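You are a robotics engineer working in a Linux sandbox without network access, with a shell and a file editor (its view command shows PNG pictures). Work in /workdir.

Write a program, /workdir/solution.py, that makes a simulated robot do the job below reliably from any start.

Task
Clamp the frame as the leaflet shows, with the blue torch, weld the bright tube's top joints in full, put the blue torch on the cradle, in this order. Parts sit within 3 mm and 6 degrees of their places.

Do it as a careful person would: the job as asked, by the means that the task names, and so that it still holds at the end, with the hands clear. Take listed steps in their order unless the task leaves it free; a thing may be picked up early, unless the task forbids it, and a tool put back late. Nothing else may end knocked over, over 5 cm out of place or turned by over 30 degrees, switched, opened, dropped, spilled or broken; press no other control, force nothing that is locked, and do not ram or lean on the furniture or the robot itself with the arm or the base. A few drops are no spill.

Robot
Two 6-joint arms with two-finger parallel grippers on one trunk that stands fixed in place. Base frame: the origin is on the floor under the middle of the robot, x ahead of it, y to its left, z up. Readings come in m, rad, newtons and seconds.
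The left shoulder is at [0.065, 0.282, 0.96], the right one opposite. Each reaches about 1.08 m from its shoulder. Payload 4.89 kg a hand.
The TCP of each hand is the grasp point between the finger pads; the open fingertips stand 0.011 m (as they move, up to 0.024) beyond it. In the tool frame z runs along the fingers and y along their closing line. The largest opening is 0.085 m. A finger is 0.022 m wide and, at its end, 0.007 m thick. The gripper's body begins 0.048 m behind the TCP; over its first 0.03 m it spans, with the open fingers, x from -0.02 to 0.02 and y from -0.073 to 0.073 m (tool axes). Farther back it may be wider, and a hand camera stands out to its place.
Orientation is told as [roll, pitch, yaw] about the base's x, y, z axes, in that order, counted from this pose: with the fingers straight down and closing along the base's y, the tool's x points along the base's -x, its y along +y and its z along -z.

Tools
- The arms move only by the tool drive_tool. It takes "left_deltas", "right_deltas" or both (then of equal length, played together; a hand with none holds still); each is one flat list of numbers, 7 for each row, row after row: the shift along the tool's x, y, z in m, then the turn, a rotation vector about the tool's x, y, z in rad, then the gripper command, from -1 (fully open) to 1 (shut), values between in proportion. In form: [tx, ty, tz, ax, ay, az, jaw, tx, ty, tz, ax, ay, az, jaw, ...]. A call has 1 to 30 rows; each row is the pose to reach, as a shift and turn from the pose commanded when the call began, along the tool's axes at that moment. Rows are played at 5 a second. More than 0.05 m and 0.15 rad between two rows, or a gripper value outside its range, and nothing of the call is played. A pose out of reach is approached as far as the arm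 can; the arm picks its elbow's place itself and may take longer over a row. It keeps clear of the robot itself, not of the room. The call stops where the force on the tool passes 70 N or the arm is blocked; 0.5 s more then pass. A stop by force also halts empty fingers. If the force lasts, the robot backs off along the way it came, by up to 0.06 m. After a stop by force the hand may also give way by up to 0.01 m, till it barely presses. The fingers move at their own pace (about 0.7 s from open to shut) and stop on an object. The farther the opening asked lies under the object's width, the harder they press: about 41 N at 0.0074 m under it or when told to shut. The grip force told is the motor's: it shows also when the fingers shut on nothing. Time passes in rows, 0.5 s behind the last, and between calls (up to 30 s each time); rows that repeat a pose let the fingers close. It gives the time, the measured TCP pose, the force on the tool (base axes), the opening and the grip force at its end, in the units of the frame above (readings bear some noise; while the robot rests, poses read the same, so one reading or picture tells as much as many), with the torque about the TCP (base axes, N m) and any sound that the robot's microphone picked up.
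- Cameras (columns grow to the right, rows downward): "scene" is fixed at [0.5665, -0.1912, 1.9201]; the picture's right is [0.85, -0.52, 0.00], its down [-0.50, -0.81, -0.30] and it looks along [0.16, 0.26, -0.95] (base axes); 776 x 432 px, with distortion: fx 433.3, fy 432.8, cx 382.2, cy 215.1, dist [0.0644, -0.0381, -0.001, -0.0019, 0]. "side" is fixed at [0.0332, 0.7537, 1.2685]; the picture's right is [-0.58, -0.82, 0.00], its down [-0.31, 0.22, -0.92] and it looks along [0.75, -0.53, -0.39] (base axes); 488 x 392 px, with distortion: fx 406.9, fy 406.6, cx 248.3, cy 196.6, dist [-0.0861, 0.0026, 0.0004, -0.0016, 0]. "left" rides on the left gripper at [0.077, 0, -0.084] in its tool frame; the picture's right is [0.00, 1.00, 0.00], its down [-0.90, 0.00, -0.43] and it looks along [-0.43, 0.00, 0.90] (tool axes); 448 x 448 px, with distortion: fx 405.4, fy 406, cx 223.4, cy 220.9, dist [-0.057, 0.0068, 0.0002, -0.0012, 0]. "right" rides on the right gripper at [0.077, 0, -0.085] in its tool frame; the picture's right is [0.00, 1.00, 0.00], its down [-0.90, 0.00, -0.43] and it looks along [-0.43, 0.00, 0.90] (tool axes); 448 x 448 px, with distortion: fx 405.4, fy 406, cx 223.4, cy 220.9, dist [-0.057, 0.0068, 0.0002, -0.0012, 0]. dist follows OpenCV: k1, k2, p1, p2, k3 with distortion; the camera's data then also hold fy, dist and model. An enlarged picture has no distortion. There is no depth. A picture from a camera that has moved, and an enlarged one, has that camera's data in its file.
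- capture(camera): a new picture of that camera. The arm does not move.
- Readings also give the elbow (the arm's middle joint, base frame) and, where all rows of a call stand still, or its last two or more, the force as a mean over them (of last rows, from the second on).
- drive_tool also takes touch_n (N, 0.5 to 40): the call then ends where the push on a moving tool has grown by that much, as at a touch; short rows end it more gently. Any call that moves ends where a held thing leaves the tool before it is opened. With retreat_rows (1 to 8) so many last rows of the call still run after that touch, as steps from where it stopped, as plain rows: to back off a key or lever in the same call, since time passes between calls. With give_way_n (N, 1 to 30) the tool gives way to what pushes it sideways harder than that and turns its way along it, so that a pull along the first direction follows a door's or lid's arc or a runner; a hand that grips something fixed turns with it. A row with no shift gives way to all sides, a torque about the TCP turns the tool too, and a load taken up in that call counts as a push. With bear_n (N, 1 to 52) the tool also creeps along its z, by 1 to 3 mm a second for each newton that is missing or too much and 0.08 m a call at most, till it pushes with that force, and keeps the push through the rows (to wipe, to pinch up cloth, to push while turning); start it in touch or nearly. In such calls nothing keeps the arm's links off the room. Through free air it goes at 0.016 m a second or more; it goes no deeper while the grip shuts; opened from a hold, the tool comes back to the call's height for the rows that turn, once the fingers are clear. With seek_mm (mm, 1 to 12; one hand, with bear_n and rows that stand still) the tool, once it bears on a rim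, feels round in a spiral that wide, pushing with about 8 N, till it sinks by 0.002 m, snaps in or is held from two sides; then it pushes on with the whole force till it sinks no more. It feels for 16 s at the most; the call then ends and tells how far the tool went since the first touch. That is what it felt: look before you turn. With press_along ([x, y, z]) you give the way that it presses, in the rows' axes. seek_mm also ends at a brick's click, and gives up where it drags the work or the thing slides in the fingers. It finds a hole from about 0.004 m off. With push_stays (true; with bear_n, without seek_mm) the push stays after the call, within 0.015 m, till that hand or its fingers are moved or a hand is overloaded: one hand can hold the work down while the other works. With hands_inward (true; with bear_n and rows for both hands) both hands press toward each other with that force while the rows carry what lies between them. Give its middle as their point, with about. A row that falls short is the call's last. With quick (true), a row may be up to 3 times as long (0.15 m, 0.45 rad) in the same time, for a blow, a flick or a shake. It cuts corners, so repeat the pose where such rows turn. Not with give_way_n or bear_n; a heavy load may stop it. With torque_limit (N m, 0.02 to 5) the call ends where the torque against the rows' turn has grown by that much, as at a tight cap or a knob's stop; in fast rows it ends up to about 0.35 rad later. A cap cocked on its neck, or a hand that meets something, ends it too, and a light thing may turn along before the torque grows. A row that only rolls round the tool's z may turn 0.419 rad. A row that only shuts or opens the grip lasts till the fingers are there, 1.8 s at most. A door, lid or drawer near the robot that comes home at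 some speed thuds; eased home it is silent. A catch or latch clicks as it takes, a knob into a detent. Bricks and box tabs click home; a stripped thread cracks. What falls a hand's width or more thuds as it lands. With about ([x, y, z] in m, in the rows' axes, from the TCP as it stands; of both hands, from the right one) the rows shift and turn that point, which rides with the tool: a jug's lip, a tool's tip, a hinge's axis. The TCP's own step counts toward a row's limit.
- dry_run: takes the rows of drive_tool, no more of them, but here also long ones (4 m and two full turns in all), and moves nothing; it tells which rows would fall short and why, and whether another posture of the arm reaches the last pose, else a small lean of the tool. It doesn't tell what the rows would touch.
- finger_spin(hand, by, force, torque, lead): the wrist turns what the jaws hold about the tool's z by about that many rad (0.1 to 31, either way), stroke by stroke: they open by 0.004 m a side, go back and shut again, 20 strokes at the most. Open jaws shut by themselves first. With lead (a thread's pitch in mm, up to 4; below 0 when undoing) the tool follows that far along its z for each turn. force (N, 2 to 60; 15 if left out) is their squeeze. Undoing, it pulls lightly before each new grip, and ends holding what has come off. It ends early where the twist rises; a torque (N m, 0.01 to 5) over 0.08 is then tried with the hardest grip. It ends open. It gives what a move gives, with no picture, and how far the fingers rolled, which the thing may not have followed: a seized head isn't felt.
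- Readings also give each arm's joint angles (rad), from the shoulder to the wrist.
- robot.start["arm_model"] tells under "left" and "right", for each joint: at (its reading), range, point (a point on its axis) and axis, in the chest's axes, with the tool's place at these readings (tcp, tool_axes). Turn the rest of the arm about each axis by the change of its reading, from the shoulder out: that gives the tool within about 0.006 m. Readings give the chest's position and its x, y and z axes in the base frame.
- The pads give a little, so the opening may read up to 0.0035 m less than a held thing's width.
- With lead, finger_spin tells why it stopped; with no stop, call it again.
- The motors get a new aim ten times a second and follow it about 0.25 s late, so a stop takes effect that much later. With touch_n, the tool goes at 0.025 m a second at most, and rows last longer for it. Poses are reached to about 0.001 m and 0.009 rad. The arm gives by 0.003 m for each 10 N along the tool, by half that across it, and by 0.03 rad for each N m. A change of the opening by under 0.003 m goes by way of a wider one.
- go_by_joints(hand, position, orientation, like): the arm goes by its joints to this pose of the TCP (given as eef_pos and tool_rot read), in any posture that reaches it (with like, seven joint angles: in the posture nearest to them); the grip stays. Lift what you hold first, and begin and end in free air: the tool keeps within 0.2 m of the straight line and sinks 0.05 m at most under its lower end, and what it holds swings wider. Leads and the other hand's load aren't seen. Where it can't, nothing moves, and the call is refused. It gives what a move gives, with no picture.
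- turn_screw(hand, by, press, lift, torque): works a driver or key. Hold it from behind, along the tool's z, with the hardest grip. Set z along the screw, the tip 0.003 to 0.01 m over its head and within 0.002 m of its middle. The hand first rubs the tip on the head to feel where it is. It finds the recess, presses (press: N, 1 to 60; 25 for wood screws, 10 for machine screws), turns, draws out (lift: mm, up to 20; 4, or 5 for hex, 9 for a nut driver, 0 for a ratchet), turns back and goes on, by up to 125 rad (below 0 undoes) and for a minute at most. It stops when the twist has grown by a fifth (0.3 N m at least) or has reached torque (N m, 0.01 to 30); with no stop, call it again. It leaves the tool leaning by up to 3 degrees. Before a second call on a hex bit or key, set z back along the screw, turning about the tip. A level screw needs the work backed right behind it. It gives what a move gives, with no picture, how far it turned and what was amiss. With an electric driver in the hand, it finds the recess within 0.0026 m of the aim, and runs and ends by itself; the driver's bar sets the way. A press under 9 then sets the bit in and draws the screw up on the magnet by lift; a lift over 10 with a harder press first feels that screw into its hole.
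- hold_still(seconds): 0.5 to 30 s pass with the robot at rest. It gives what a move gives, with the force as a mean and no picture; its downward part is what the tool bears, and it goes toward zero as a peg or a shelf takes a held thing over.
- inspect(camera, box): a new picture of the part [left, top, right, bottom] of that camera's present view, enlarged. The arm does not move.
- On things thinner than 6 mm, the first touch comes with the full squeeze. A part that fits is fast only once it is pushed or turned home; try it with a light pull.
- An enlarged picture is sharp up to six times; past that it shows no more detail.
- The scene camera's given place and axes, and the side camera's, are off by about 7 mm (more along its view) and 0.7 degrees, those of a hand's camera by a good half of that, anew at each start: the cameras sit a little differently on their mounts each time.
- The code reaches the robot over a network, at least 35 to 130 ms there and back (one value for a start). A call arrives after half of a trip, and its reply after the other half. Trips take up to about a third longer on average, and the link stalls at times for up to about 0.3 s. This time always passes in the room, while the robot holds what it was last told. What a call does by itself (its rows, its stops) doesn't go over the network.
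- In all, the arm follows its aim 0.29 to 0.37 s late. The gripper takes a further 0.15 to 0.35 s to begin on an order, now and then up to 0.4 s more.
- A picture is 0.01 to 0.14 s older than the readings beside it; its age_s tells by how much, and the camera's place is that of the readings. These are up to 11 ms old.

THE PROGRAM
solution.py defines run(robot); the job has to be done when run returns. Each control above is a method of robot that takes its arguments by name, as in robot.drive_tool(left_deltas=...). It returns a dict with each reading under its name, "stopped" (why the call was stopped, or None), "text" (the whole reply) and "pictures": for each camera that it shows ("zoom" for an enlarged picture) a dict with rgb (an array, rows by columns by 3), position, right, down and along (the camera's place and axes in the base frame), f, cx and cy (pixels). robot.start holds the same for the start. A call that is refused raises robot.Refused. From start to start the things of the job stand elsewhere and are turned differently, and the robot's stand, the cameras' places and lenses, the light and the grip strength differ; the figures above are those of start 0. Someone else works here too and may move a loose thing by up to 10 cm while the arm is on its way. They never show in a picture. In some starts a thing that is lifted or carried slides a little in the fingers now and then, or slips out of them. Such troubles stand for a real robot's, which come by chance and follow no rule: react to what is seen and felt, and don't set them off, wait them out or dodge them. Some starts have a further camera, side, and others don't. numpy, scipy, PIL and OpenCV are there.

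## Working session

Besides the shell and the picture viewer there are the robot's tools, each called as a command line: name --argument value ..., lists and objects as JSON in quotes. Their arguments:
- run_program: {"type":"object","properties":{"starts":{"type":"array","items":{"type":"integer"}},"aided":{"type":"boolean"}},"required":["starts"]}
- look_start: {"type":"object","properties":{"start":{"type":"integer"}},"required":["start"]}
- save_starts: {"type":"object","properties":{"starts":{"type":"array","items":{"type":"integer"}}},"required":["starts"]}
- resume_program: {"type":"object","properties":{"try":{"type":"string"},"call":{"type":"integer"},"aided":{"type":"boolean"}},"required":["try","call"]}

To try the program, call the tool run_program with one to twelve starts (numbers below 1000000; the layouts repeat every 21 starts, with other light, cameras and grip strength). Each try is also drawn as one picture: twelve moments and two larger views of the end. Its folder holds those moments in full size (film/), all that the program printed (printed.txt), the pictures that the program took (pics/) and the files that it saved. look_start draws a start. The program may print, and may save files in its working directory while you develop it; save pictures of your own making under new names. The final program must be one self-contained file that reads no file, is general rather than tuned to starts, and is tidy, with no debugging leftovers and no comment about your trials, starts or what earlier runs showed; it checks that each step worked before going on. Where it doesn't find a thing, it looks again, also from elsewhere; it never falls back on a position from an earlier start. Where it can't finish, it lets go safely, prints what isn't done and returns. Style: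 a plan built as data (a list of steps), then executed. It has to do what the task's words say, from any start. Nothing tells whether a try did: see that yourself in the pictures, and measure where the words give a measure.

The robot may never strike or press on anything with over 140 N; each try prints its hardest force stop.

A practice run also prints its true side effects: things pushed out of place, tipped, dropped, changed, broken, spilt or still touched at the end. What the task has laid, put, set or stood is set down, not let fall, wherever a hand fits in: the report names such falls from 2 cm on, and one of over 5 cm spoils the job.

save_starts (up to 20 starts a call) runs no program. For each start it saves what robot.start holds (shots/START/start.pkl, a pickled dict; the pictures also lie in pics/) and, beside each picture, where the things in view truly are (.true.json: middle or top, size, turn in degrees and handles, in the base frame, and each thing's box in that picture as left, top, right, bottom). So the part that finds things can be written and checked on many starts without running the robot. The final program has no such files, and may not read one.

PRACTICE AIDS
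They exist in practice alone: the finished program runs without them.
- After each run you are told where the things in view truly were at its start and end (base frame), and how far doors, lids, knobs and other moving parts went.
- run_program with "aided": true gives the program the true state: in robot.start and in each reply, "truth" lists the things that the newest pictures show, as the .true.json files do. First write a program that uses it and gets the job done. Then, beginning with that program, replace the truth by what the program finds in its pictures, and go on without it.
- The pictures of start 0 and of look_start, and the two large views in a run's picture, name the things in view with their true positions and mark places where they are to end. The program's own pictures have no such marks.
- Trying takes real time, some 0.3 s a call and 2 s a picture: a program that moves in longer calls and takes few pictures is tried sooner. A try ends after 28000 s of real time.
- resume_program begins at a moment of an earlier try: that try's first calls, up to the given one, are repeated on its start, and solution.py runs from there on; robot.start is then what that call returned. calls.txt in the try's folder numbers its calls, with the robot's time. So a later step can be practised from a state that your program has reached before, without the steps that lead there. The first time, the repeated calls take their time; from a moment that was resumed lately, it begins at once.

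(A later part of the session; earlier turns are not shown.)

View /workdir/m1.png

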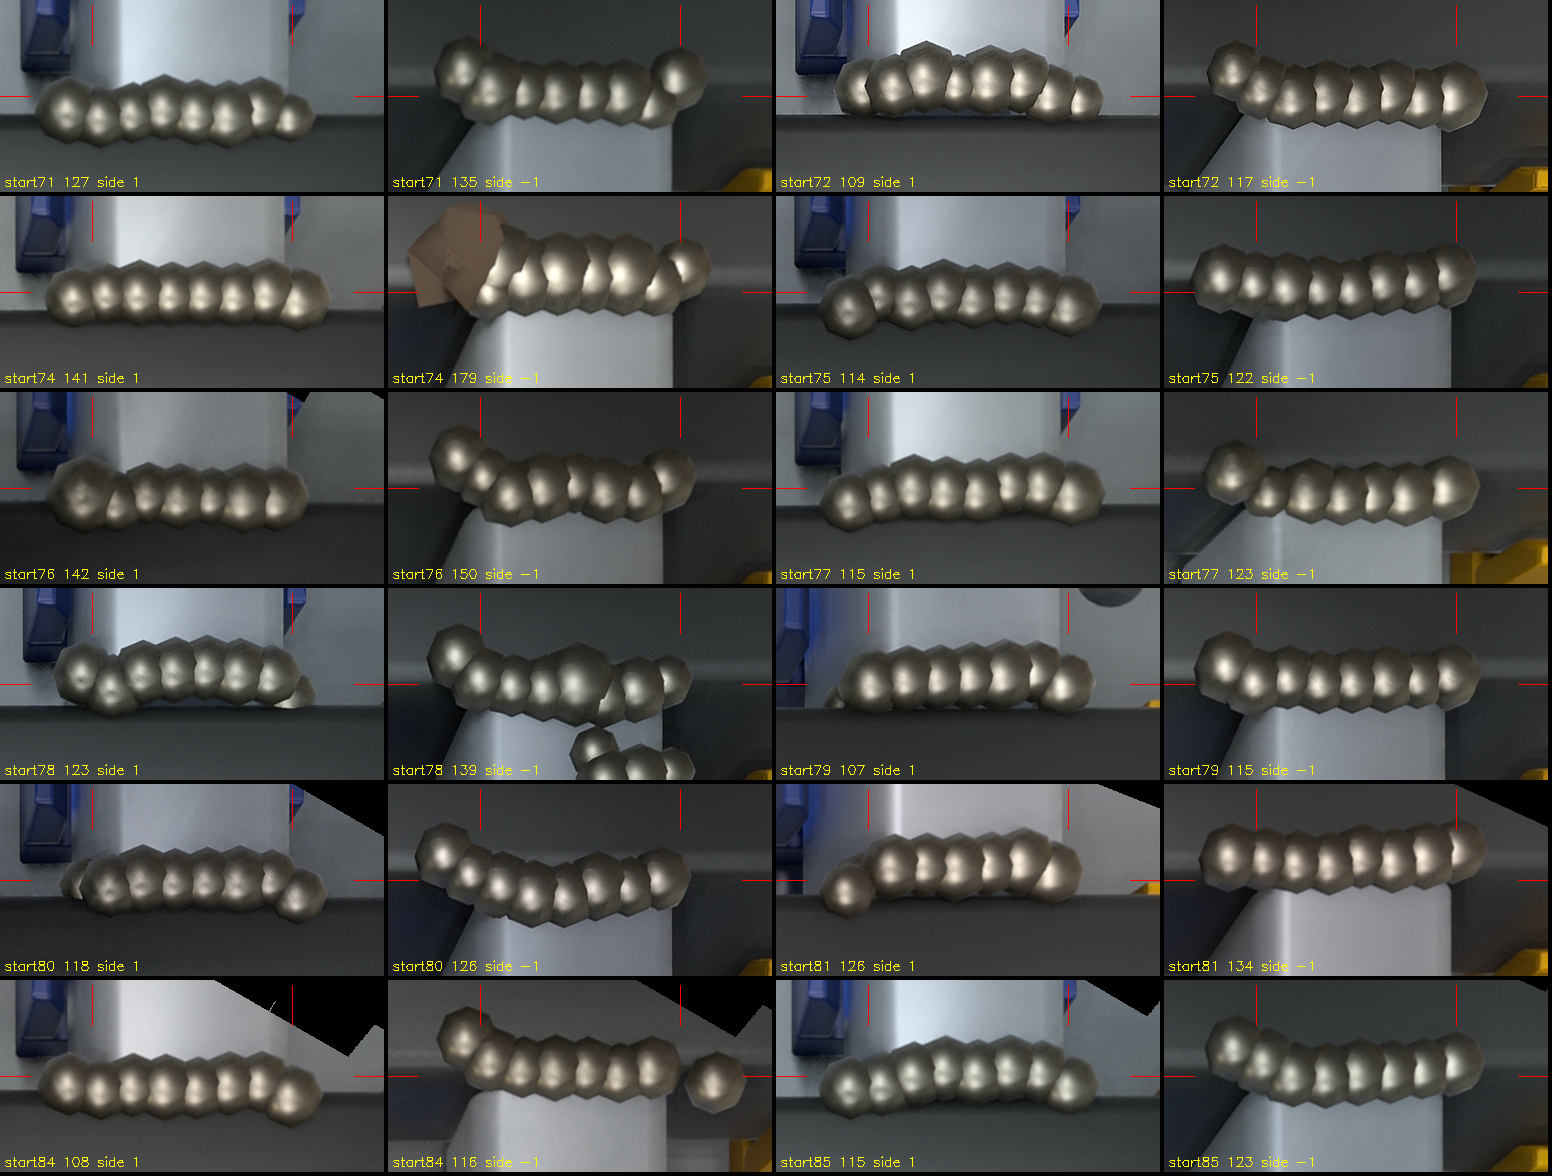

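```bash
cd /workdir && ls && wc -l src/* && cat src/p8b_weld.py
```

```text
build.sh
dev
m1.png
m2.png
pics
runs
shots
sol_026.py
solution.py
src
src_ctx4
src_ctx6
src_ctx7
src_ctx8
src_ctx9
start0
tools_montage.py
   237 src/p1_geom.py
   169 src/p2_things.py
   487 src/p3_plan.py
   456 src/p4_vision.py
   115 src/p5_robot.py
    76 src/p6_move.py
   208 src/p7_survey.py
   204 src/p8_fit.py
    47 src/p8a_clamp.py
   201 src/p8b_weld.py
    47 src/p99_plan.py
  2247 total


# ------------------------------------------------------------------------------------------ welding

TRAVEL_STEP = 1.24      # the nozzle's way in a row of 0.2 s
RUN_IN, RUN_OUT = 2.2, 3.8      # how far the arc goes before and after a bare stretch
CLEAR, TOUCHING, PRESSED = 25.0, -3.0, -15.0        # heights of the fingertips' aim over the trigger
CLICK_DELAY = 0.4       # in rows, from the fingertips' touch to the click
GIVE = 5.3      # by how much the torch yields to a finger that clicks it
MOST_PASSES = 4


class Welder(Clamper):
    """Works the torch: one hand holds it and the other clicks its trigger."""

    def __init__(self, robot):
        super().__init__(robot)
        self.passes = {1: 0, -1: 0}     # for each joint

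    def holder(self):
        return next((hand for hand in HANDS if self.loads[hand]), None)

    def burning(self):
        return self.arms.clicks % 2 == 1

    def find_joints(self):
        """See where the tube lies along its length, in which it has some play between the beams."""
        tube = next(part for part in self.cell.fitted if part.kind is TUBE)
        self.park(*HANDS)
        for close in (False, True):
            views = self.close_views(tube, "left") if close else [self.view("scene", tube.corners(), 25)]
            found = fit(views, TUBE.shape, tube.pose, self.blockers(tube), (1.5, 1, 0.5, 1, 1, 1), tube.pose, (2, 1.5, 1, 0.8))
            trace("  joints", round(found.support, 2), untwist(inv(tube.pose) @ found.pose), found.spread)
            if found.support > 0.5 and apart(found.pose, tube.pose)[0] < 3.5:
                self.cell.joint_offset = 0.8 * (inv(self.cell.bench) @ found.pose)[1, 3]
                return
        raise Setback("the tube is not seen in its saddles")

    def loose_torch(self):
        self.survey()
        torch = next((part for part in self.cell.loose if part.kind is TORCH), None)
        if torch is None:
            raise Setback("the torch is not in sight")
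        self.examine(torch)
        return torch

    def take_torch(self):
        """Lift the torch off its cradle; from here on each click switches it."""
        if not self.holder():
            torch = self.loose_torch()
            self.arms.clicks = 0
            if apart(torch.pose, self.cell.cradle)[0] < 6:
                self.cell.cradle = torch.pose
            self.lift_torch(torch)

    def lift_torch(self, torch):
        transfer = self.cell.torch_transfer(torch)
        if transfer is None:
            raise Setback("no hand can take the torch")
        trace("  torch transfer", transfer.hand, transfer.cost, untwist(transfer.grasp), untwist(inv(transfer.lying) @ transfer.source))
        self.pick(torch, transfer)

    def held_torch(self):
        """The hand that holds the torch, switched off; a torch that lies loose is taken up first."""
        if not self.holder():
            self.lift_torch(self.loose_torch())
        hand = self.holder()
        if self.burning():
            self.switch_off(hand, self.take_aim(hand, -1)[1])
        return hand

    def weld(self, side):
        """Weld a joint, and then whatever stretch of it the pictures show to be bare."""
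        hand = self.held_torch()
        bare, brown = self.see_joint(hand, side) if self.passes[side] else ([(-JOINT_HALF, JOINT_HALF)], False)
        while bare and self.passes[side] < MOST_PASSES:
            self.lay_bead(hand, side, bare[0][0] - RUN_IN, bare[0][1] + RUN_OUT)
            bare, brown = self.see_joint(hand, side)
        if bare or brown:
            print(f"Not done: a sound weld; part of this joint looks {'bare' if bare else 'dull brown'}")

    def take_aim(self, hand, side):
        """Hold the torch over a joint, measure its nozzle and bring the other hand over the trigger.

        Tells the nozzle's stance, the pressing hand's pose on the torch and how the torch looks from its own hand.
        """
        cell, other, load = self.cell, OTHER[hand], self.loads[hand]
        for measured in (False, True):
            _, stance, press = cell.weld_way(hand, load.pose, side)
            if stance is None:
                self.hang_up(hand)
                raise Setback("the joint is out of reach as the torch is held")
            self.park(other)
            torch = cell.torch_over(side, stance, -JOINT_HALF, AIMING_HEIGHT)
            self.travel(hand, torch @ inv(load.pose))
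            if not measured:
                look = self.measure_nozzle(hand)
        self.arms.grip(other, 0)
        self.travel(other, torch @ shift(z=CLEAR) @ press)
        return stance, press, look

    def measure_nozzle(self, hand):
        other, load = OTHER[hand], self.loads[hand]
        look = self.view(hand)
        self.measure_load(hand, True)
        tool = self.arms.tool(hand)
        nozzle = apply(tool @ load.pose, NOZZLE_CORNERS)
        views = [self.view(other, nozzle, 12)]
        if self.vantage(other, nozzle, (190, 240, 300), views):
            views.append(self.view(other, nozzle, 12))
        found = fit([look, *views], TORCH.shape, tool @ load.pose, self.blockers(), (1.5, 0.7, 1.5, 0.5, 0.7, 0.5), tool, (2, 1.5, 1, 0.8))
        trace("  nozzle", len(views), round(found.support, 2), untwist(inv(tool @ load.pose @ NOZZLE) @ found.pose @ NOZZLE))
        if found.support < 0.5:
            raise Setback("the nozzle is not seen clearly")
        load.pose = inv(tool) @ found.pose
        return look

    def both_rows(self, hand, press, torches, fingers):
        """Rows for the two hands from the torch's poses and the fingertips' heights over its trigger."""
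        torches = [torch @ shift(z=GIVE * (finger <= PRESSED)) for torch, finger in zip(torches, fingers)]
        return {hand: [torch @ inv(self.loads[hand].pose) for torch in torches],
                OTHER[hand]: [torch @ shift(z=finger) @ press for torch, finger in zip(torches, fingers)]}

    def poise(self, hand, side, x):
        """Bring the nozzle down over a place on a joint; should the torch slide on the way, take aim anew."""
        cell, arms, load = self.cell, self.arms, self.loads[hand]
        for tolerance in (2.0, 3.0, 5.0):
            stance, press, look = self.take_aim(hand, side)
            low = cell.torch_over(side, stance, x, STANDOFF)
            descent = straight(cell.torch_over(side, stance, -JOINT_HALF, AIMING_HEIGHT), low, 6) + [low]
            arms.drive(self.both_rows(hand, press, descent, [CLEAR] * len(descent)))
            slid = slide_in_pads(look, self.view(hand), TORCH.shape, arms.tool(hand), load.pose)
            trace("  slid", untwist(inv(load.pose @ NOZZLE) @ slid @ load.pose @ NOZZLE))
            if apart(load.pose @ NOZZLE, slid @ load.pose @ NOZZLE)[0] < tolerance:
                return stance, press
            arms.drive(self.both_rows(hand, press, descent[::-1], [CLEAR] * len(descent)))
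        raise Setback("the torch keeps sliding in the fingers")

    def lay_bead(self, hand, side, start, end):
        """Click the torch on, travel from start to end along a joint, click it off and lift it, all in one call."""
        cell, arms = self.cell, self.arms
        count = max(round((end - start) / TRAVEL_STEP), 5)
        places = (start + end) / 2 + (np.arange(count + 6) - count / 2 - CLICK_DELAY) * TRAVEL_STEP
        heights = STANDOFF + np.r_[np.zeros(count + 4), 10, AIMING_HEIGHT - STANDOFF]
        stance, press = self.poise(hand, side, places[0])
        torches = [cell.torch_over(side, stance, *place) for place in zip(places, heights)]
        click = [TOUCHING, PRESSED, PRESSED, TOUCHING]
        arms.drive(self.both_rows(hand, press, torches[:1] * 6, np.linspace(CLEAR, TOUCHING, 6)))
        trace("  start", untwist(inv(torches[0] @ NOZZLE) @ arms.tool(hand) @ self.loads[hand].pose @ NOZZLE), untwist(stance), arms.force(OTHER[hand]))
        self.passes[side] += 1
        arms.drive(self.both_rows(hand, press, torches[1:], (click + [2] * (count - 4) + click + [6, CLEAR])[1:]))
        trace("  passed", arms.clicks, self.view(hand).number)
        self.switch_off(hand, press)

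    def switch_off(self, hand, press):
        for depth in (PRESSED, PRESSED - 4, PRESSED - 8):
            if self.burning():
                torch = self.arms.aims[hand] @ self.loads[hand].pose
                self.arms.drive(self.both_rows(hand, press, [torch] * 7, [10, TOUCHING, depth, depth, TOUCHING, 10, CLEAR]))
        if self.burning():
            raise Setback("the torch does not click off")

    def see_joint(self, hand, side):
        """Draw the torch back, and judge the bead on a joint through the other hand's camera."""
        other, joint = OTHER[hand], self.cell.joint(side)
        self.park(other)
        back = -unit((self.arms.aims[hand] @ self.loads[hand].pose)[:3, 0] * (1, 1, 0))
        any(self.try_travel(hand, shift(*80 * back + rise * UP) @ self.arms.aims[hand]) for rise in (20, 60, 100))
        points, views = apply(joint, list(itertools.product((-14, 14), (-5, 5), (0.5,)))), []
        while len(views) < 3 and self.vantage(other, points, (200, 250, 300), views):
            views.append(self.view(other, points, 14))
            if views[-1].shows(points, self.limb(hand)).all():
                trace("  bead", side, judge_bead(views[-1], joint), views[-1].number)
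                return judge_bead(views[-1], joint)
        raise Setback("no camera gets to see the joint")

    def hang_up(self, hand):
        """Lay the torch on its cradle and let go of it."""
        cell, load = self.cell, self.loads[hand]
        self.park(OTHER[hand])
        for target in (TORCH.rocked(cell.cradle, skew) for skew in SQUARE + SLIGHT):
            if self.hover(hand, target):
                return self.put(hand, target, True)
        raise Setback("the cradle is out of reach as the torch is held")

    def put_torch_back(self):
        for _ in range(3):
            if self.holder() or self.burning():
                self.hang_up(self.held_torch())
            torch = self.loose_torch()
            trace("  torch on cradle", untwist(inv(self.cell.cradle) @ torch.pose))
            if np.all(np.less(apart(torch.pose, self.cell.cradle), (4, 6))):
                self.park(*HANDS)
                return
            self.lift_torch(torch)
        raise Setback("the torch does not get to its place")

    def let_go(self):
        if self.holder():
            self.hang_up(self.held_torch())
        self.park(*HANDS)
```

```bash
cd /workdir && cat src/p4_vision.py
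```

```text
# ------------------------------------------------------------------------------------------ vision

VIVID = 0.36        # the tint from which a colour counts


def blur(image, sigma):
    return cv2.GaussianBlur(image, (0, 0), sigma)


def lookup(image, pixels):
    """The image's values between its pixels."""
    values = [ndimage.map_coordinates(layer, (pixels[..., 1], pixels[..., 0]), order=1, mode="nearest")
              for layer in np.atleast_3d(image).transpose(2, 0, 1)]
    return values[0] if image.ndim == 2 else np.stack(values, axis=-1)


def tint(colours, hue):
    return (colours * hue).sum(-1) / ((colours * np.abs(hue)).sum(-1) + 20)


class View:
    """An undistorted picture with its camera's pose and the robot's own boxes at that moment."""

    def __init__(self, picture, pose, body):
        self.image = np.asarray(picture["rgb"], np.float32)
        self.focal, self.centre = picture["f"], np.array([picture["cx"], picture["cy"]]) - 0.5
        self.size = np.array(self.image.shape[1::-1])
        self.pose, self.body = pose, body[~inside(pose[None, :3, 3], body)[:, 0]]

    @property
    def eye(self):
        return self.pose[:3, 3]

    def project(self, points):
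        local = (points - self.eye) @ self.pose[:3, :3]
        return self.focal * local[..., :2] / np.maximum(local[..., 2:], 1) + self.centre

    def on_level(self, pixels, height):
        """Where the pixels' rays meet a level plane."""
        rays = np.insert((pixels - self.centre) / self.focal, 2, 1, axis=-1) @ self.pose[:3, :3].T
        return self.eye + rays * (height - self.eye[2]) / rays[..., 2:]

    def pixel_size(self, point):
        return (point - self.eye) @ self.pose[:3, 2] / self.focal

    def shows(self, points, blockers=()):
        pixels = self.project(points)
        boxes = np.array([*self.body, *blockers])
        return ((pixels > 2) & (pixels < self.size - 3)).all(-1) & ~hidden(self.eye, points, boxes)

    def cover(self, boxes):
        """The pixels that boxes take up."""
        mask = np.zeros(self.image.shape[:2], np.uint8)
        for corners in (apply(one, CORNERS) for one in boxes):
            if ((corners - self.eye) @ self.pose[:3, 2]).min() > 5:
                cv2.fillConvexPoly(mask, cv2.convexHull(self.project(corners).round().astype(np.int32)), 1)
        return mask


class Chart:
    """Views laid flat on a level rectangle, given by a pose and the x and y ranges in it."""

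    def __init__(self, views, pose, xs, ys, pitch):
        self.pose, self.pitch = pose @ shift(xs[0], ys[0]), pitch
        cells = np.meshgrid(np.arange((xs[1] - xs[0]) / pitch), np.arange((ys[1] - ys[0]) / pitch))
        points = self.point(np.stack(cells, axis=-1))
        self.image = np.zeros(points.shape, np.float32)
        self.sources = np.full(points.shape[:2], -1)
        self.maps = [(view, view.project(points).astype(np.float32)) for view in views]
        for number, (view, pixels) in enumerate(self.maps):
            fine = pitch / view.pixel_size(points.mean((0, 1)))
            image = blur(view.image, 0.4 * fine) if fine > 1.2 else view.image
            shown = cv2.remap(1 - view.cover(view.body), pixels, None, cv2.INTER_NEAREST) > 0
            shown &= ((pixels >= 1) & (pixels <= view.size - 2)).all(-1)
            self.image[shown] = cv2.remap(image, pixels, None, cv2.INTER_CUBIC)[shown].clip(0, 255)
            self.sources[shown] = number
        self.valid = self.sources >= 0

    def point(self, cells):
        return apply(self.pose, np.insert(np.asarray(cells, float) * self.pitch, 2, 0, axis=-1))

    def free(self, boxes):
        """The cells that show something other than these boxes."""
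        return np.any([(cv2.remap(view.cover(boxes), pixels, None, cv2.INTER_NEAREST) == 0) & (self.sources == number)
                       for number, (view, pixels) in enumerate(self.maps)], axis=0)


# The fixture plate is found, and the cameras are calibrated, by the plate's sixteen holes.

def dark_spots(view, level, span):
    """Points on a level where the view shows round dark spots of the holes' size."""
    pitch = max(0.7 * view.pixel_size(level[:3, 3]), 0.5)
    chart = Chart([view], level, (-span, span), (-span, span), pitch)
    grey = chart.image.mean(2)
    width = int(20 / pitch) | 1
    ground = cv2.morphologyEx(grey, cv2.MORPH_CLOSE, cv2.getStructuringElement(cv2.MORPH_ELLIPSE, (width, width)))
    dark = np.clip((0.85 - grey / (ground + 1)) / 0.3, 0, 1) * (ground > np.median(grey[chart.valid]) * 0.7)
    labels, _ = ndimage.label(dark > 0.3)
    spots = []
    for index, window in enumerate(ndimage.find_objects(labels), 1):
        rows, columns = np.nonzero(labels[window] == index)
        if not 45 < len(rows) * pitch ** 2 < 190 or not chart.valid[window].all():
            continue
        cells = np.c_[columns + window[1].start, rows + window[0].start]
        weights = dark[cells[:, 1], cells[:, 0]]
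        spread = np.linalg.eigvalsh(np.cov(cells.T, aweights=weights))
        if spread[0] > (0.75 - 0.15 * pitch) * spread[1]:
            spots.append(chart.point(np.average(cells, axis=0, weights=weights)))
    return np.array(spots).reshape(-1, 3)


def find_holes(view, level, span):
    """The numbers and pixels of the plate's holes in a view, and the bench pose that they suggest."""
    spots = dark_spots(view, level, span)
    seen, pattern = spots[:, 0] + 1j * spots[:, 1], HOLES[:, 0] + 1j * HOLES[:, 1]
    best = (0, None, None)
    for (one, other), (a, b) in itertools.product(itertools.permutations(seen, 2), ((0, 15), (3, 12), (5, 10), (6, 9))):
        scale = (other - one) / (pattern[b] - pattern[a])
        if 0.85 < abs(scale) < 1.15 and scale.real > 0:
            middle = (one + other) / 2
            misses = np.abs(middle + scale * pattern[:, None] - seen).min(1)
            best = max(best, (np.maximum(1 - misses / 6, 0).sum(), middle, scale), key=lambda option: option[0])
    if best[0] < 9.5:
        return None
    _, middle, scale = best
    misses = np.abs(middle + scale * pattern[:, None] - seen)
    numbers = np.nonzero(misses.min(1) < 4)[0]
    centre = view.eye + (np.array([middle.real, middle.imag, level[2, 3]]) - view.eye) / abs(scale)
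    return numbers, view.project(spots[misses.argmin(1)[numbers]]), shift(*centre) @ turn("z", np.angle(scale, deg=True))


def calibrate(sightings, bench):
    """The bench pose and each camera's correction from (camera, view, hole numbers, pixels)."""
    cameras = sorted({camera for camera, *_ in sightings})
    spreads = np.array([[8.0] * 3 + [0.7] * 3 if camera == "scene" else [4.0] * 3 + [0.4] * 3 for camera in cameras])

    def unpack(values):
        return (shift(*values[:3]) @ bench @ turn("z", values[3]),
                dict(zip(cameras, map(twist, values[4:].reshape(-1, 6)))))

    def misses(values):
        pose, corrections = unpack(values)
        errors = [values[4:] / spreads.ravel()]
        for camera, view, numbers, pixels in sightings:
            points = apply(view.pose @ inv(view.pose @ corrections[camera]) @ pose, HOLES[numbers])
            errors.append(((view.project(points) - pixels) * view.pixel_size(pose[:3, 3]) / 0.5).ravel())
        return np.concatenate(errors)

    result = least_squares(misses, np.zeros(4 + spreads.size), loss="soft_l1", f_scale=2.0)
    return *unpack(result.x), 0.5 * np.sqrt(np.mean(result.fun[spreads.size:] ** 2))


# Shapes are fitted to the edges in the views.

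def edge_runs(view, shape, pose, blockers):
    """A shape's edge runs that a view shows: their numbers, outward ways and whether they are tinted outline."""
    numbers, outward, outline = shape.visible(apply(inv(pose), view.eye))
    middles = apply(pose, shape.runs[numbers].mean(1))
    shown = view.shows(middles + 2 * unit(view.eye - middles), blockers)
    return numbers[shown], outward[shown], outline[shown] & shape.hues[numbers[shown]].any(1)


def contrast(inner, outer, hues, tinted):
    """How well colours on two sides of an edge bear it out; 1 and more is a clear edge."""
    ratio = np.abs(np.log((inner.sum(-1) + 30) / (outer.sum(-1) + 30))) / 0.1
    if not hues.any():
        return ratio
    drop = np.maximum(((inner - outer) * hues).sum(-1), 0) / (0.1 * (inner * np.abs(hues)).sum(-1) + 5)
    return np.where(tinted, drop, ratio * (tint(outer, hues) > 0.2))


def match_edges(view, shape, pose, blockers, reach):
    """For each shown edge run: its middle, outward way, the offset to the picture's edge, its strength and length."""
    numbers, outward, tinted = edge_runs(view, shape, pose, blockers)
    points, outward = apply(pose, shape.runs[numbers]), outward @ pose[:3, :3].T
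    pitch = max(0.5 * view.pixel_size(pose[:3, 3]), reach / 16)
    count = int(reach / pitch) + 2
    steps = np.arange(-count - 3, count + 4) * pitch
    probes = points[:, :, None] + steps[:, None] * outward[:, None, None]
    profiles = ndimage.uniform_filter1d(lookup(view.image, view.project(probes)).mean(1), 3, axis=1)
    strength = contrast(profiles[:, :-4], profiles[:, 4:], shape.hues[numbers, None], tinted[:, None])
    slope = strength[:, 1:-1]
    peaks = (slope >= strength[:, :-2]) & (slope >= strength[:, 2:])
    best = (np.sqrt(slope) * peaks * np.exp(-0.5 * (steps[3:-3] / reach) ** 2)).argmax(1)
    before, top, after = (strength[np.arange(len(best)), best + k] for k in range(3))
    offsets = steps[3:-3][best] + pitch * np.clip(0.5 * (after - before) / (2 * top - before - after + 1e-6), -1, 1)
    return points.mean(1), outward, offsets, np.minimum(top, 1) * peaks.any(1), shape.lengths[numbers], tinted


@dataclass
class Fit:
    pose: np.ndarray
    support: float      # share of the shown edges that the pictures bear out, in the worst direction
    length: float       # length of the shown edges
    spread: np.ndarray  # standard deviations along and about the axes of the prior


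def fit(views, shape, pose, blockers, slack, axes=None, reaches=(4, 2.5, 1.5, 1, 0.8)):
    """Refine a pose. Slack gives the likely error of the first pose along and about the axes."""
    axes = np.eye(3) if axes is None else axes[:3, :3]
    moved = np.zeros(6)
    for reach in reaches:
        middles, outward, offsets, strengths, lengths, tinted = map(np.concatenate, zip(
            *(match_edges(view, shape, pose, blockers, reach) for view in views)))
        centre = apply(pose, shape.middle)
        levers = np.c_[outward @ axes, np.radians(cross(middles - centre, outward) @ axes)]
        noise = max(0.3, reach / 4, *(0.5 * view.pixel_size(centre) for view in views))
        trust = strengths * np.minimum(lengths, 6) / 6 * np.where(tinted | (reach < 2) | ~shape.hues.any(), 1, 0.1)
        step = np.zeros(6)
        for scale in (3, 2, 1, 1):
            weights = trust / (1 + ((offsets - levers @ step) / (scale * noise)) ** 2) / noise ** 2
            normal = levers.T * weights @ levers + np.diag(np.power(slack, -2.0))
            step = np.linalg.solve(normal, levers.T @ (weights * offsets) - moved / np.square(slack))
        moved += step
        pose = shift(*centre) @ twist(np.r_[axes @ step[:3], axes @ step[3:]]) @ shift(*-centre) @ pose
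    borne = strengths * np.exp(-0.5 * ((offsets - levers @ step) / (1.5 * noise)) ** 2)
    telling = lengths[:, None] * (outward @ pose[:3, :3]) ** 2
    shares = (borne @ telling + 15 * borne @ lengths / max(lengths.sum(), 1)) / (telling.sum(0) + 15)
    return Fit(pose, shares.min(), lengths.sum(), np.sqrt(np.diag(inv(normal))))


def rank_poses(views, shape, pose, options, blockers, width=1.5):
    """Poses near a pose, sorted by how well the views bear out the shape's edges there."""
    total = np.zeros(len(options))
    for view in views:
        numbers, outward, tinted = edge_runs(view, shape, pose, blockers)
        image = blur(view.image, max(0.5 * width / view.pixel_size(pose[:3, 3]), 0.6))
        inner, outer = (lookup(image, view.project(
            (shape.runs[numbers].mean(1) + side * width * outward) @ options[:, :3, :3].transpose(0, 2, 1) + options[:, None, :3, 3]))
            for side in (-1, 1))
        strength = contrast(inner, outer, shape.hues[numbers], tinted)
        weights = shape.lengths[numbers] * np.where(np.abs(shape.along[numbers, 0]) < 0.5, 2, 1) * (1 + 2 * tinted)
        total += (strength / (strength + 2)) @ weights
    return options[np.argsort(-total)]


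def search(views, shape, pose, blockers, slack, axes=None):
    """Fit a shape whose pose may be off by up to about twice the slack."""
    middle = shift(*apply(pose, shape.middle))
    middle[:3, :3] = np.eye(3) if axes is None else axes[:3, :3]
    steps = np.repeat([1.5, np.degrees(1.5 / shape.radius)], 3)
    counts = np.minimum(2 * (slack / steps), 8).astype(int) * (slack > steps)
    while np.prod(2 * counts + 1) > 6000:
        counts[counts.argmax()] -= 1
    grids = [np.linspace(-2 * s, 2 * s, 2 * count + 1) if count else [0] for s, count in zip(slack, counts)]
    options = middle @ twist(np.array(list(itertools.product(*grids)))) @ inv(middle) @ pose
    starts = [pose]
    for option in rank_poses(views, shape, pose, options, blockers)[:60]:
        if len(starts) < 4 and all(norm(apply(option, shape.corners) - apply(s, shape.corners), axis=1).max() > 3 for s in starts):
            starts.append(option)
    return max((fit(views, shape, start, blockers, slack, axes, (2.5, 1.5, 1, 0.8)) for start in starts),
               key=lambda found: found.support)


def slide_in_pads(earlier, view, shape, tool, held):
    """How a held thing has moved in the tool frame between two pictures of its hand's camera."""
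    then = copy.copy(view)
    then.image = earlier.image
    middles, outward, after, strengths, lengths, tinted = match_edges(view, shape, tool @ held, (), 3)
    _, _, before, earlier_strengths, _, _ = match_edges(then, shape, tool @ held, (), 3)
    levers = np.c_[outward @ tool[:3, :3], np.radians(cross(middles - tool[:3, 3], outward) @ tool[:3, :3])]
    trust, moved = lengths / 6 * tinted * np.minimum(strengths, earlier_strengths) ** 2, np.zeros(6)
    for noise in (0.5, 0.3, 0.2, 0.1, 0.1, 0.1):
        misses = ((after - before - levers @ moved) / noise) ** 2
        weights = trust / (1 + misses) / (1 + misses / 16) / noise ** 2
        normal = levers.T * weights @ levers + np.diag(np.power((1, 0.3, 1, 0.3, 3, 0.3), -2.0))
        moved = np.linalg.solve(normal, levers.T @ (weights * (after - before)))
    return twist(moved)


# Nests are found by their colour and outline.

def yellowest(chart, masked):
    """The middle of the chart's fullest yellow patch of a nest's size, and how much of it is yellow."""
    yellow = (tint(chart.image, YELLOW) > VIVID) & (chart.image[..., 1] > 35) & chart.free(masked)
    _, share, _, cell = cv2.minMaxLoc(blur(yellow.astype(np.float32), 13 / chart.pitch))
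    return chart.point(cell), share


class NestMap:
    """A view's surroundings of a point at one cell a mm: 1 where yellow, -1 where not, 0 where unknown."""
    HALF = 64

    def __init__(self, view, point, blockers, yellow):
        self.view, self.scale, self.middle = view, view.pixel_size(point), view.project(point)
        cells = np.stack(np.meshgrid(*[np.arange(-self.HALF, self.HALF + 1)] * 2), axis=-1)
        pixels = self.middle + cells / self.scale
        high = tint(lookup(blur(view.image, max(0.4 / self.scale, 0.3)), pixels), YELLOW)
        near = view.on_level(pixels, point[2] + 12).reshape(-1, 3)
        known = view.shows(near, grown(blockers, 1.0)).reshape(high.shape)
        self.values = (np.clip((high - VIVID) / 0.08, -1, 1) * known).astype(np.float32)
        self.values[(lookup(view.cover(yellow), pixels) > 0) & (self.values > 0)] = 0

    def outline(self, pose, half):
        def cells(points):
            return cv2.convexHull((((self.view.project(points) - self.middle) * self.scale + half) * 8).astype(np.int32))

        mask = np.zeros((2 * half + 1,) * 2, np.float32)
        for piece in NEST.shape.pieces:
            cv2.fillConvexPoly(mask, cells(apply(pose, piece)), 1, shift=3)
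        if pose[:3, 2] @ (self.view.eye - pose[:3, 3]) < 0:
            for pin in NEST_PINS:
                cv2.fillConvexPoly(mask, cells(apply(pose, pin)), -0.7, shift=3)
        return mask

    def best_place(self, pose):
        """The agreement at the outline's best place, and the pixel to which the map's middle moves for it."""
        _, value, _, cell = cv2.minMaxLoc(cv2.matchTemplate(self.values, self.outline(pose, 36), cv2.TM_CCORR))
        return value, self.middle + (np.array(cell) + 36 - self.HALF) / self.scale

    def agreement(self, pose):
        return (self.values * self.outline(pose, self.HALF)).sum()


def nearest_point(views, pixels, guess, slack):
    """The point that the views see at these pixels, drawn weakly toward a guess."""
    weights = np.diag(np.power(slack, -2.0))
    normal, pull = weights, weights @ guess
    for view, pixel in zip(views, pixels):
        way = unit(view.on_level(pixel, guess[2]) - view.eye)
        across = np.eye(3) - np.outer(way, way)
        normal, pull = normal + across, pull + across @ view.eye
    return np.linalg.solve(normal, pull)


def find_nest(views, point, blockers, yellow, attitudes, slack):
    """The fit of a nest near a point, tried from some attitudes, and the share of its outline that is yellow."""
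    maps = [NestMap(view, point, blockers, yellow) for view in views]
    options = []
    for attitude in attitudes:
        values, pixels = zip(*(one.best_place(shift(*point) @ attitude @ shift(*-NEST.shape.middle)) for one in maps))
        options.append((sum(values), attitude, pixels))
    fits = []
    for _, attitude, pixels in sorted(options, key=lambda option: -option[0])[:3 + len(options) // 50]:
        start = shift(*nearest_point(views, pixels, point, slack[:3])) @ attitude @ shift(*-NEST.shape.middle)
        fits.append(fit(views, NEST.shape, start, blockers, slack, reaches=(4, 3, 2.5, 2, 1.5, 1, 0.8)))

    def merit(found):
        return sum(one.agreement(found.pose) for one in maps) / (1500 * len(maps))

    best = max(fits, key=lambda found: merit(found) + found.support)
    return best, merit(best)


UPRIGHT = [turn("z", yaw) for yaw in range(0, 360, 15)]
ON_ITS_PINS = [yaw @ turn("x", roll) for yaw in UPRIGHT for roll in (0, 36, -36)]
ANY_WAY_UP = [yaw @ frame(np.zeros(3), up, (1, 0.01, 0.3)).T for yaw in UPRIGHT
              for up in itertools.product((-1, 0, 1), repeat=3) if any(up)]


# Bars are found by their straight edges.

def bar_poses(chart, kind, masked, count):
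    """The likeliest poses of a bar whose top face lies in the chart, with scores."""
    length, bright = kind.outer[0, 0] * 2 / chart.pitch, kind is TUBE
    half, end = int(round(12 / chart.pitch)), int(round(length / 2))
    valid = (cv2.erode(chart.valid.astype(np.uint8), np.ones((5, 5))) * chart.free(masked)).astype(np.float32)
    grey = np.log(chart.image.mean(2) + 10)
    grey -= blur(grey * valid, 50 / chart.pitch) / (blur(valid, 50 / chart.pitch) + 1e-6)
    size = int(np.hypot(*grey.shape))
    best, angles = np.zeros(grey.shape, np.float32), np.zeros(grey.shape)
    for angle in np.arange(0, 180, 2.5):
        warp = cv2.getRotationMatrix2D((grey.shape[1] / 2, grey.shape[0] / 2), angle, 1)
        warp[:, 2] += (size - np.array(grey.shape[::-1])) / 2
        level, seen = (cv2.warpAffine(layer, warp, (size, size)) for layer in (grey, valid))
        sides, ends = (np.abs(cv2.blur(cv2.Sobel(level, cv2.CV_32F, *way) * seen, window))
                       for way, window in (((0, 1), (end // 2, 1)), ((1, 0), (1, 2 * half - 2))))
        sides = cv2.dilate(sides / (sides + 0.5), np.ones((2, 1)))
        ends = cv2.dilate(ends / (ends + 0.5), np.ones((1, 2)))
        sides = cv2.blur(sides, (3 * end // 2, 1))
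        inner = cv2.blur(level * seen, (2 * end - 2, 2 * half - 4))
        one, other = np.roll(sides, half, 0), np.roll(sides, -half, 0)
        score = 0.6 * np.sqrt(np.maximum(one * other, 0)) + 0.2 * (np.roll(ends, end, 1) + np.roll(ends, -end, 1))
        score *= np.clip(0.6 + 3 * (inner - 0.15 if bright else 0.05 - inner), 0, 1)
        score = cv2.warpAffine(score, warp, grey.shape[::-1], flags=cv2.WARP_INVERSE_MAP | cv2.INTER_LINEAR)
        angles[score > best] = angle
        best = np.maximum(best, score)
    found = []
    for _ in range(count):
        _, score, _, cell = cv2.minMaxLoc(best)
        angle = angles[cell[::-1]]
        found.append((score, shift(*chart.point(cell) - chart.pose[:3, 3]) @ chart.pose @ turn("z", angle) @ shift(z=-12.5)))
        cv2.fillConvexPoly(best, cv2.boxPoints((cell, (1.6 * length, 3.6 * half), angle)).astype(np.int32), 0)
    return found


def find_propped_bar(views, kind, pose, blockers, eye):
    """The fit of a bar that looked from the eye as if it lay at a pose, but whose ends may be higher or lower."""
    ends = apply(pose, np.outer((-1, 1), kind.outer[:3, 0]))
    rises = np.array(list(itertools.product(np.arange(-36, 73, 4.0), repeat=2)))[..., None]
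    ends = ends + (eye - ends) * rises / (eye - ends)[:, 2:]
    ways = unit(ends[:, 1] - ends[:, 0])
    poses = frame(ends.mean(1), UP - ways[:, 2:] * ways, ways)[np.abs(ways[:, 2]) < 0.55]
    poses = np.concatenate([poses @ shift(along) for along in range(-20, 21, 5)])
    starts = [start for roll in (turn("x", angle) for angle in range(-30, 46, 15))
              for start in rank_poses(views, kind.shape, pose @ roll, poses @ roll, blockers, 2.0)[:3]]
    return max((fit(views, kind.shape, start, blockers, (4, 3, 3, 8, 2, 2), start) for start in starts),
               key=lambda found: found.support)


def patches(image, hue, least=VIVID):
    """The pixels of each patch of a hue that no other hue outdoes, the largest first."""
    tints = tint(blur(image, 0.7), hue)
    labels, _ = ndimage.label((tints > least) & (tints > tint(image, YELLOW) + 0.15))
    found = [np.argwhere(labels[window] == number)[:, ::-1] + (window[1].start, window[0].start)
             for number, window in enumerate(ndimage.find_objects(labels), 1)]
    return sorted(found, key=len, reverse=True)


def long_axis(points):
    return np.linalg.eigh(np.cov(points.T))[1][:, -1]


def torch_from_above(chart, masked):
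    """The pose of a torch whose handle, the largest blue patch, lies level in the chart; the trigger tells its front."""
    image = chart.image * chart.free(masked)[..., None]
    blue, red = ([chart.point(cells) for cells in patches(image, hue)] for hue in (BLUE, RED))
    if not blue or len(blue[0]) * chart.pitch ** 2 < 1500:
        return None
    handle, way = blue[0], long_axis(blue[0])
    middle = handle.mean(0) + way * np.percentile((handle - handle.mean(0)) @ way, (1, 99)).mean()
    trigger = min((points.mean(0) for points in red), key=lambda point: norm(point - middle), default=middle + way)
    return frame(middle, UP, way * np.sign((trigger - middle) @ way)) @ shift(*-HANDLE_MIDDLE)


def judge_bead(view, joint):
    """The ends of each stretch of a joint that no bead covers, and whether the bead is dull brown anywhere.

    A sound bead is a little warmer in colour than the steel, a spoilt one much warmer.
    """
    chart = Chart([view], joint, (-20, 20), (-12, 12), 0.25)
    warmth = tint(blur(chart.image, 1.5), COPPER)
    bead, brown = (ndimage.binary_opening(ndimage.binary_fill_holes(warmth > np.median(warmth) + more), np.ones((size, size)))
                   for more, size in ((0.045, 7), (0.155, 13)))
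    along = np.arange(bead.shape[1]) * chart.pitch - 20
    seam, across = np.abs(np.arange(len(bead)) * chart.pitch - 12) < 0.3, np.abs(along) < JOINT_HALF - 0.7
    bare = along[across & ~bead[seam].all(0)]
    stretches = [(run[0], run[-1]) for run in np.split(bare, 1 + np.nonzero(np.diff(bare) > 8)[0]) if len(run)]
    return stretches, brown[seam][:, across].any()


def leaflet_foot(chart):
    """The pose of the nearest long edge across the chart behind which it gets brighter, and how clear it is."""
    rise = cv2.Sobel(blur(np.log(chart.image.mean(2) + 10), 2 / chart.pitch), cv2.CV_32F, 1, 0) / (8 * chart.pitch)
    rise = np.clip(rise / 0.012, 0, 1) * cv2.erode(chart.valid.astype(np.uint8), np.ones((9, 9)))
    half, options = int(LEAFLET_WIDTH / 2 / chart.pitch), []
    for angle in range(-30, 31):
        end = half * np.array([-np.sin(np.radians(angle)), np.cos(np.radians(angle))])
        line = cv2.line(np.zeros((2 * half + 1,) * 2, np.float32), *np.int32([half - end, half + end]), 1)
        clear = cv2.filter2D(rise, -1, line / line.sum(), borderType=cv2.BORDER_CONSTANT)
        _, score, _, cell = cv2.minMaxLoc(clear - np.arange(clear.shape[1]) * chart.pitch / 700)
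        options.append((score, cell, angle, clear[cell[::-1]]))
    _, cell, angle, clear = max(options)
    return chart.pose @ shift(*np.multiply(cell, chart.pitch)) @ turn("z", angle), clear
```

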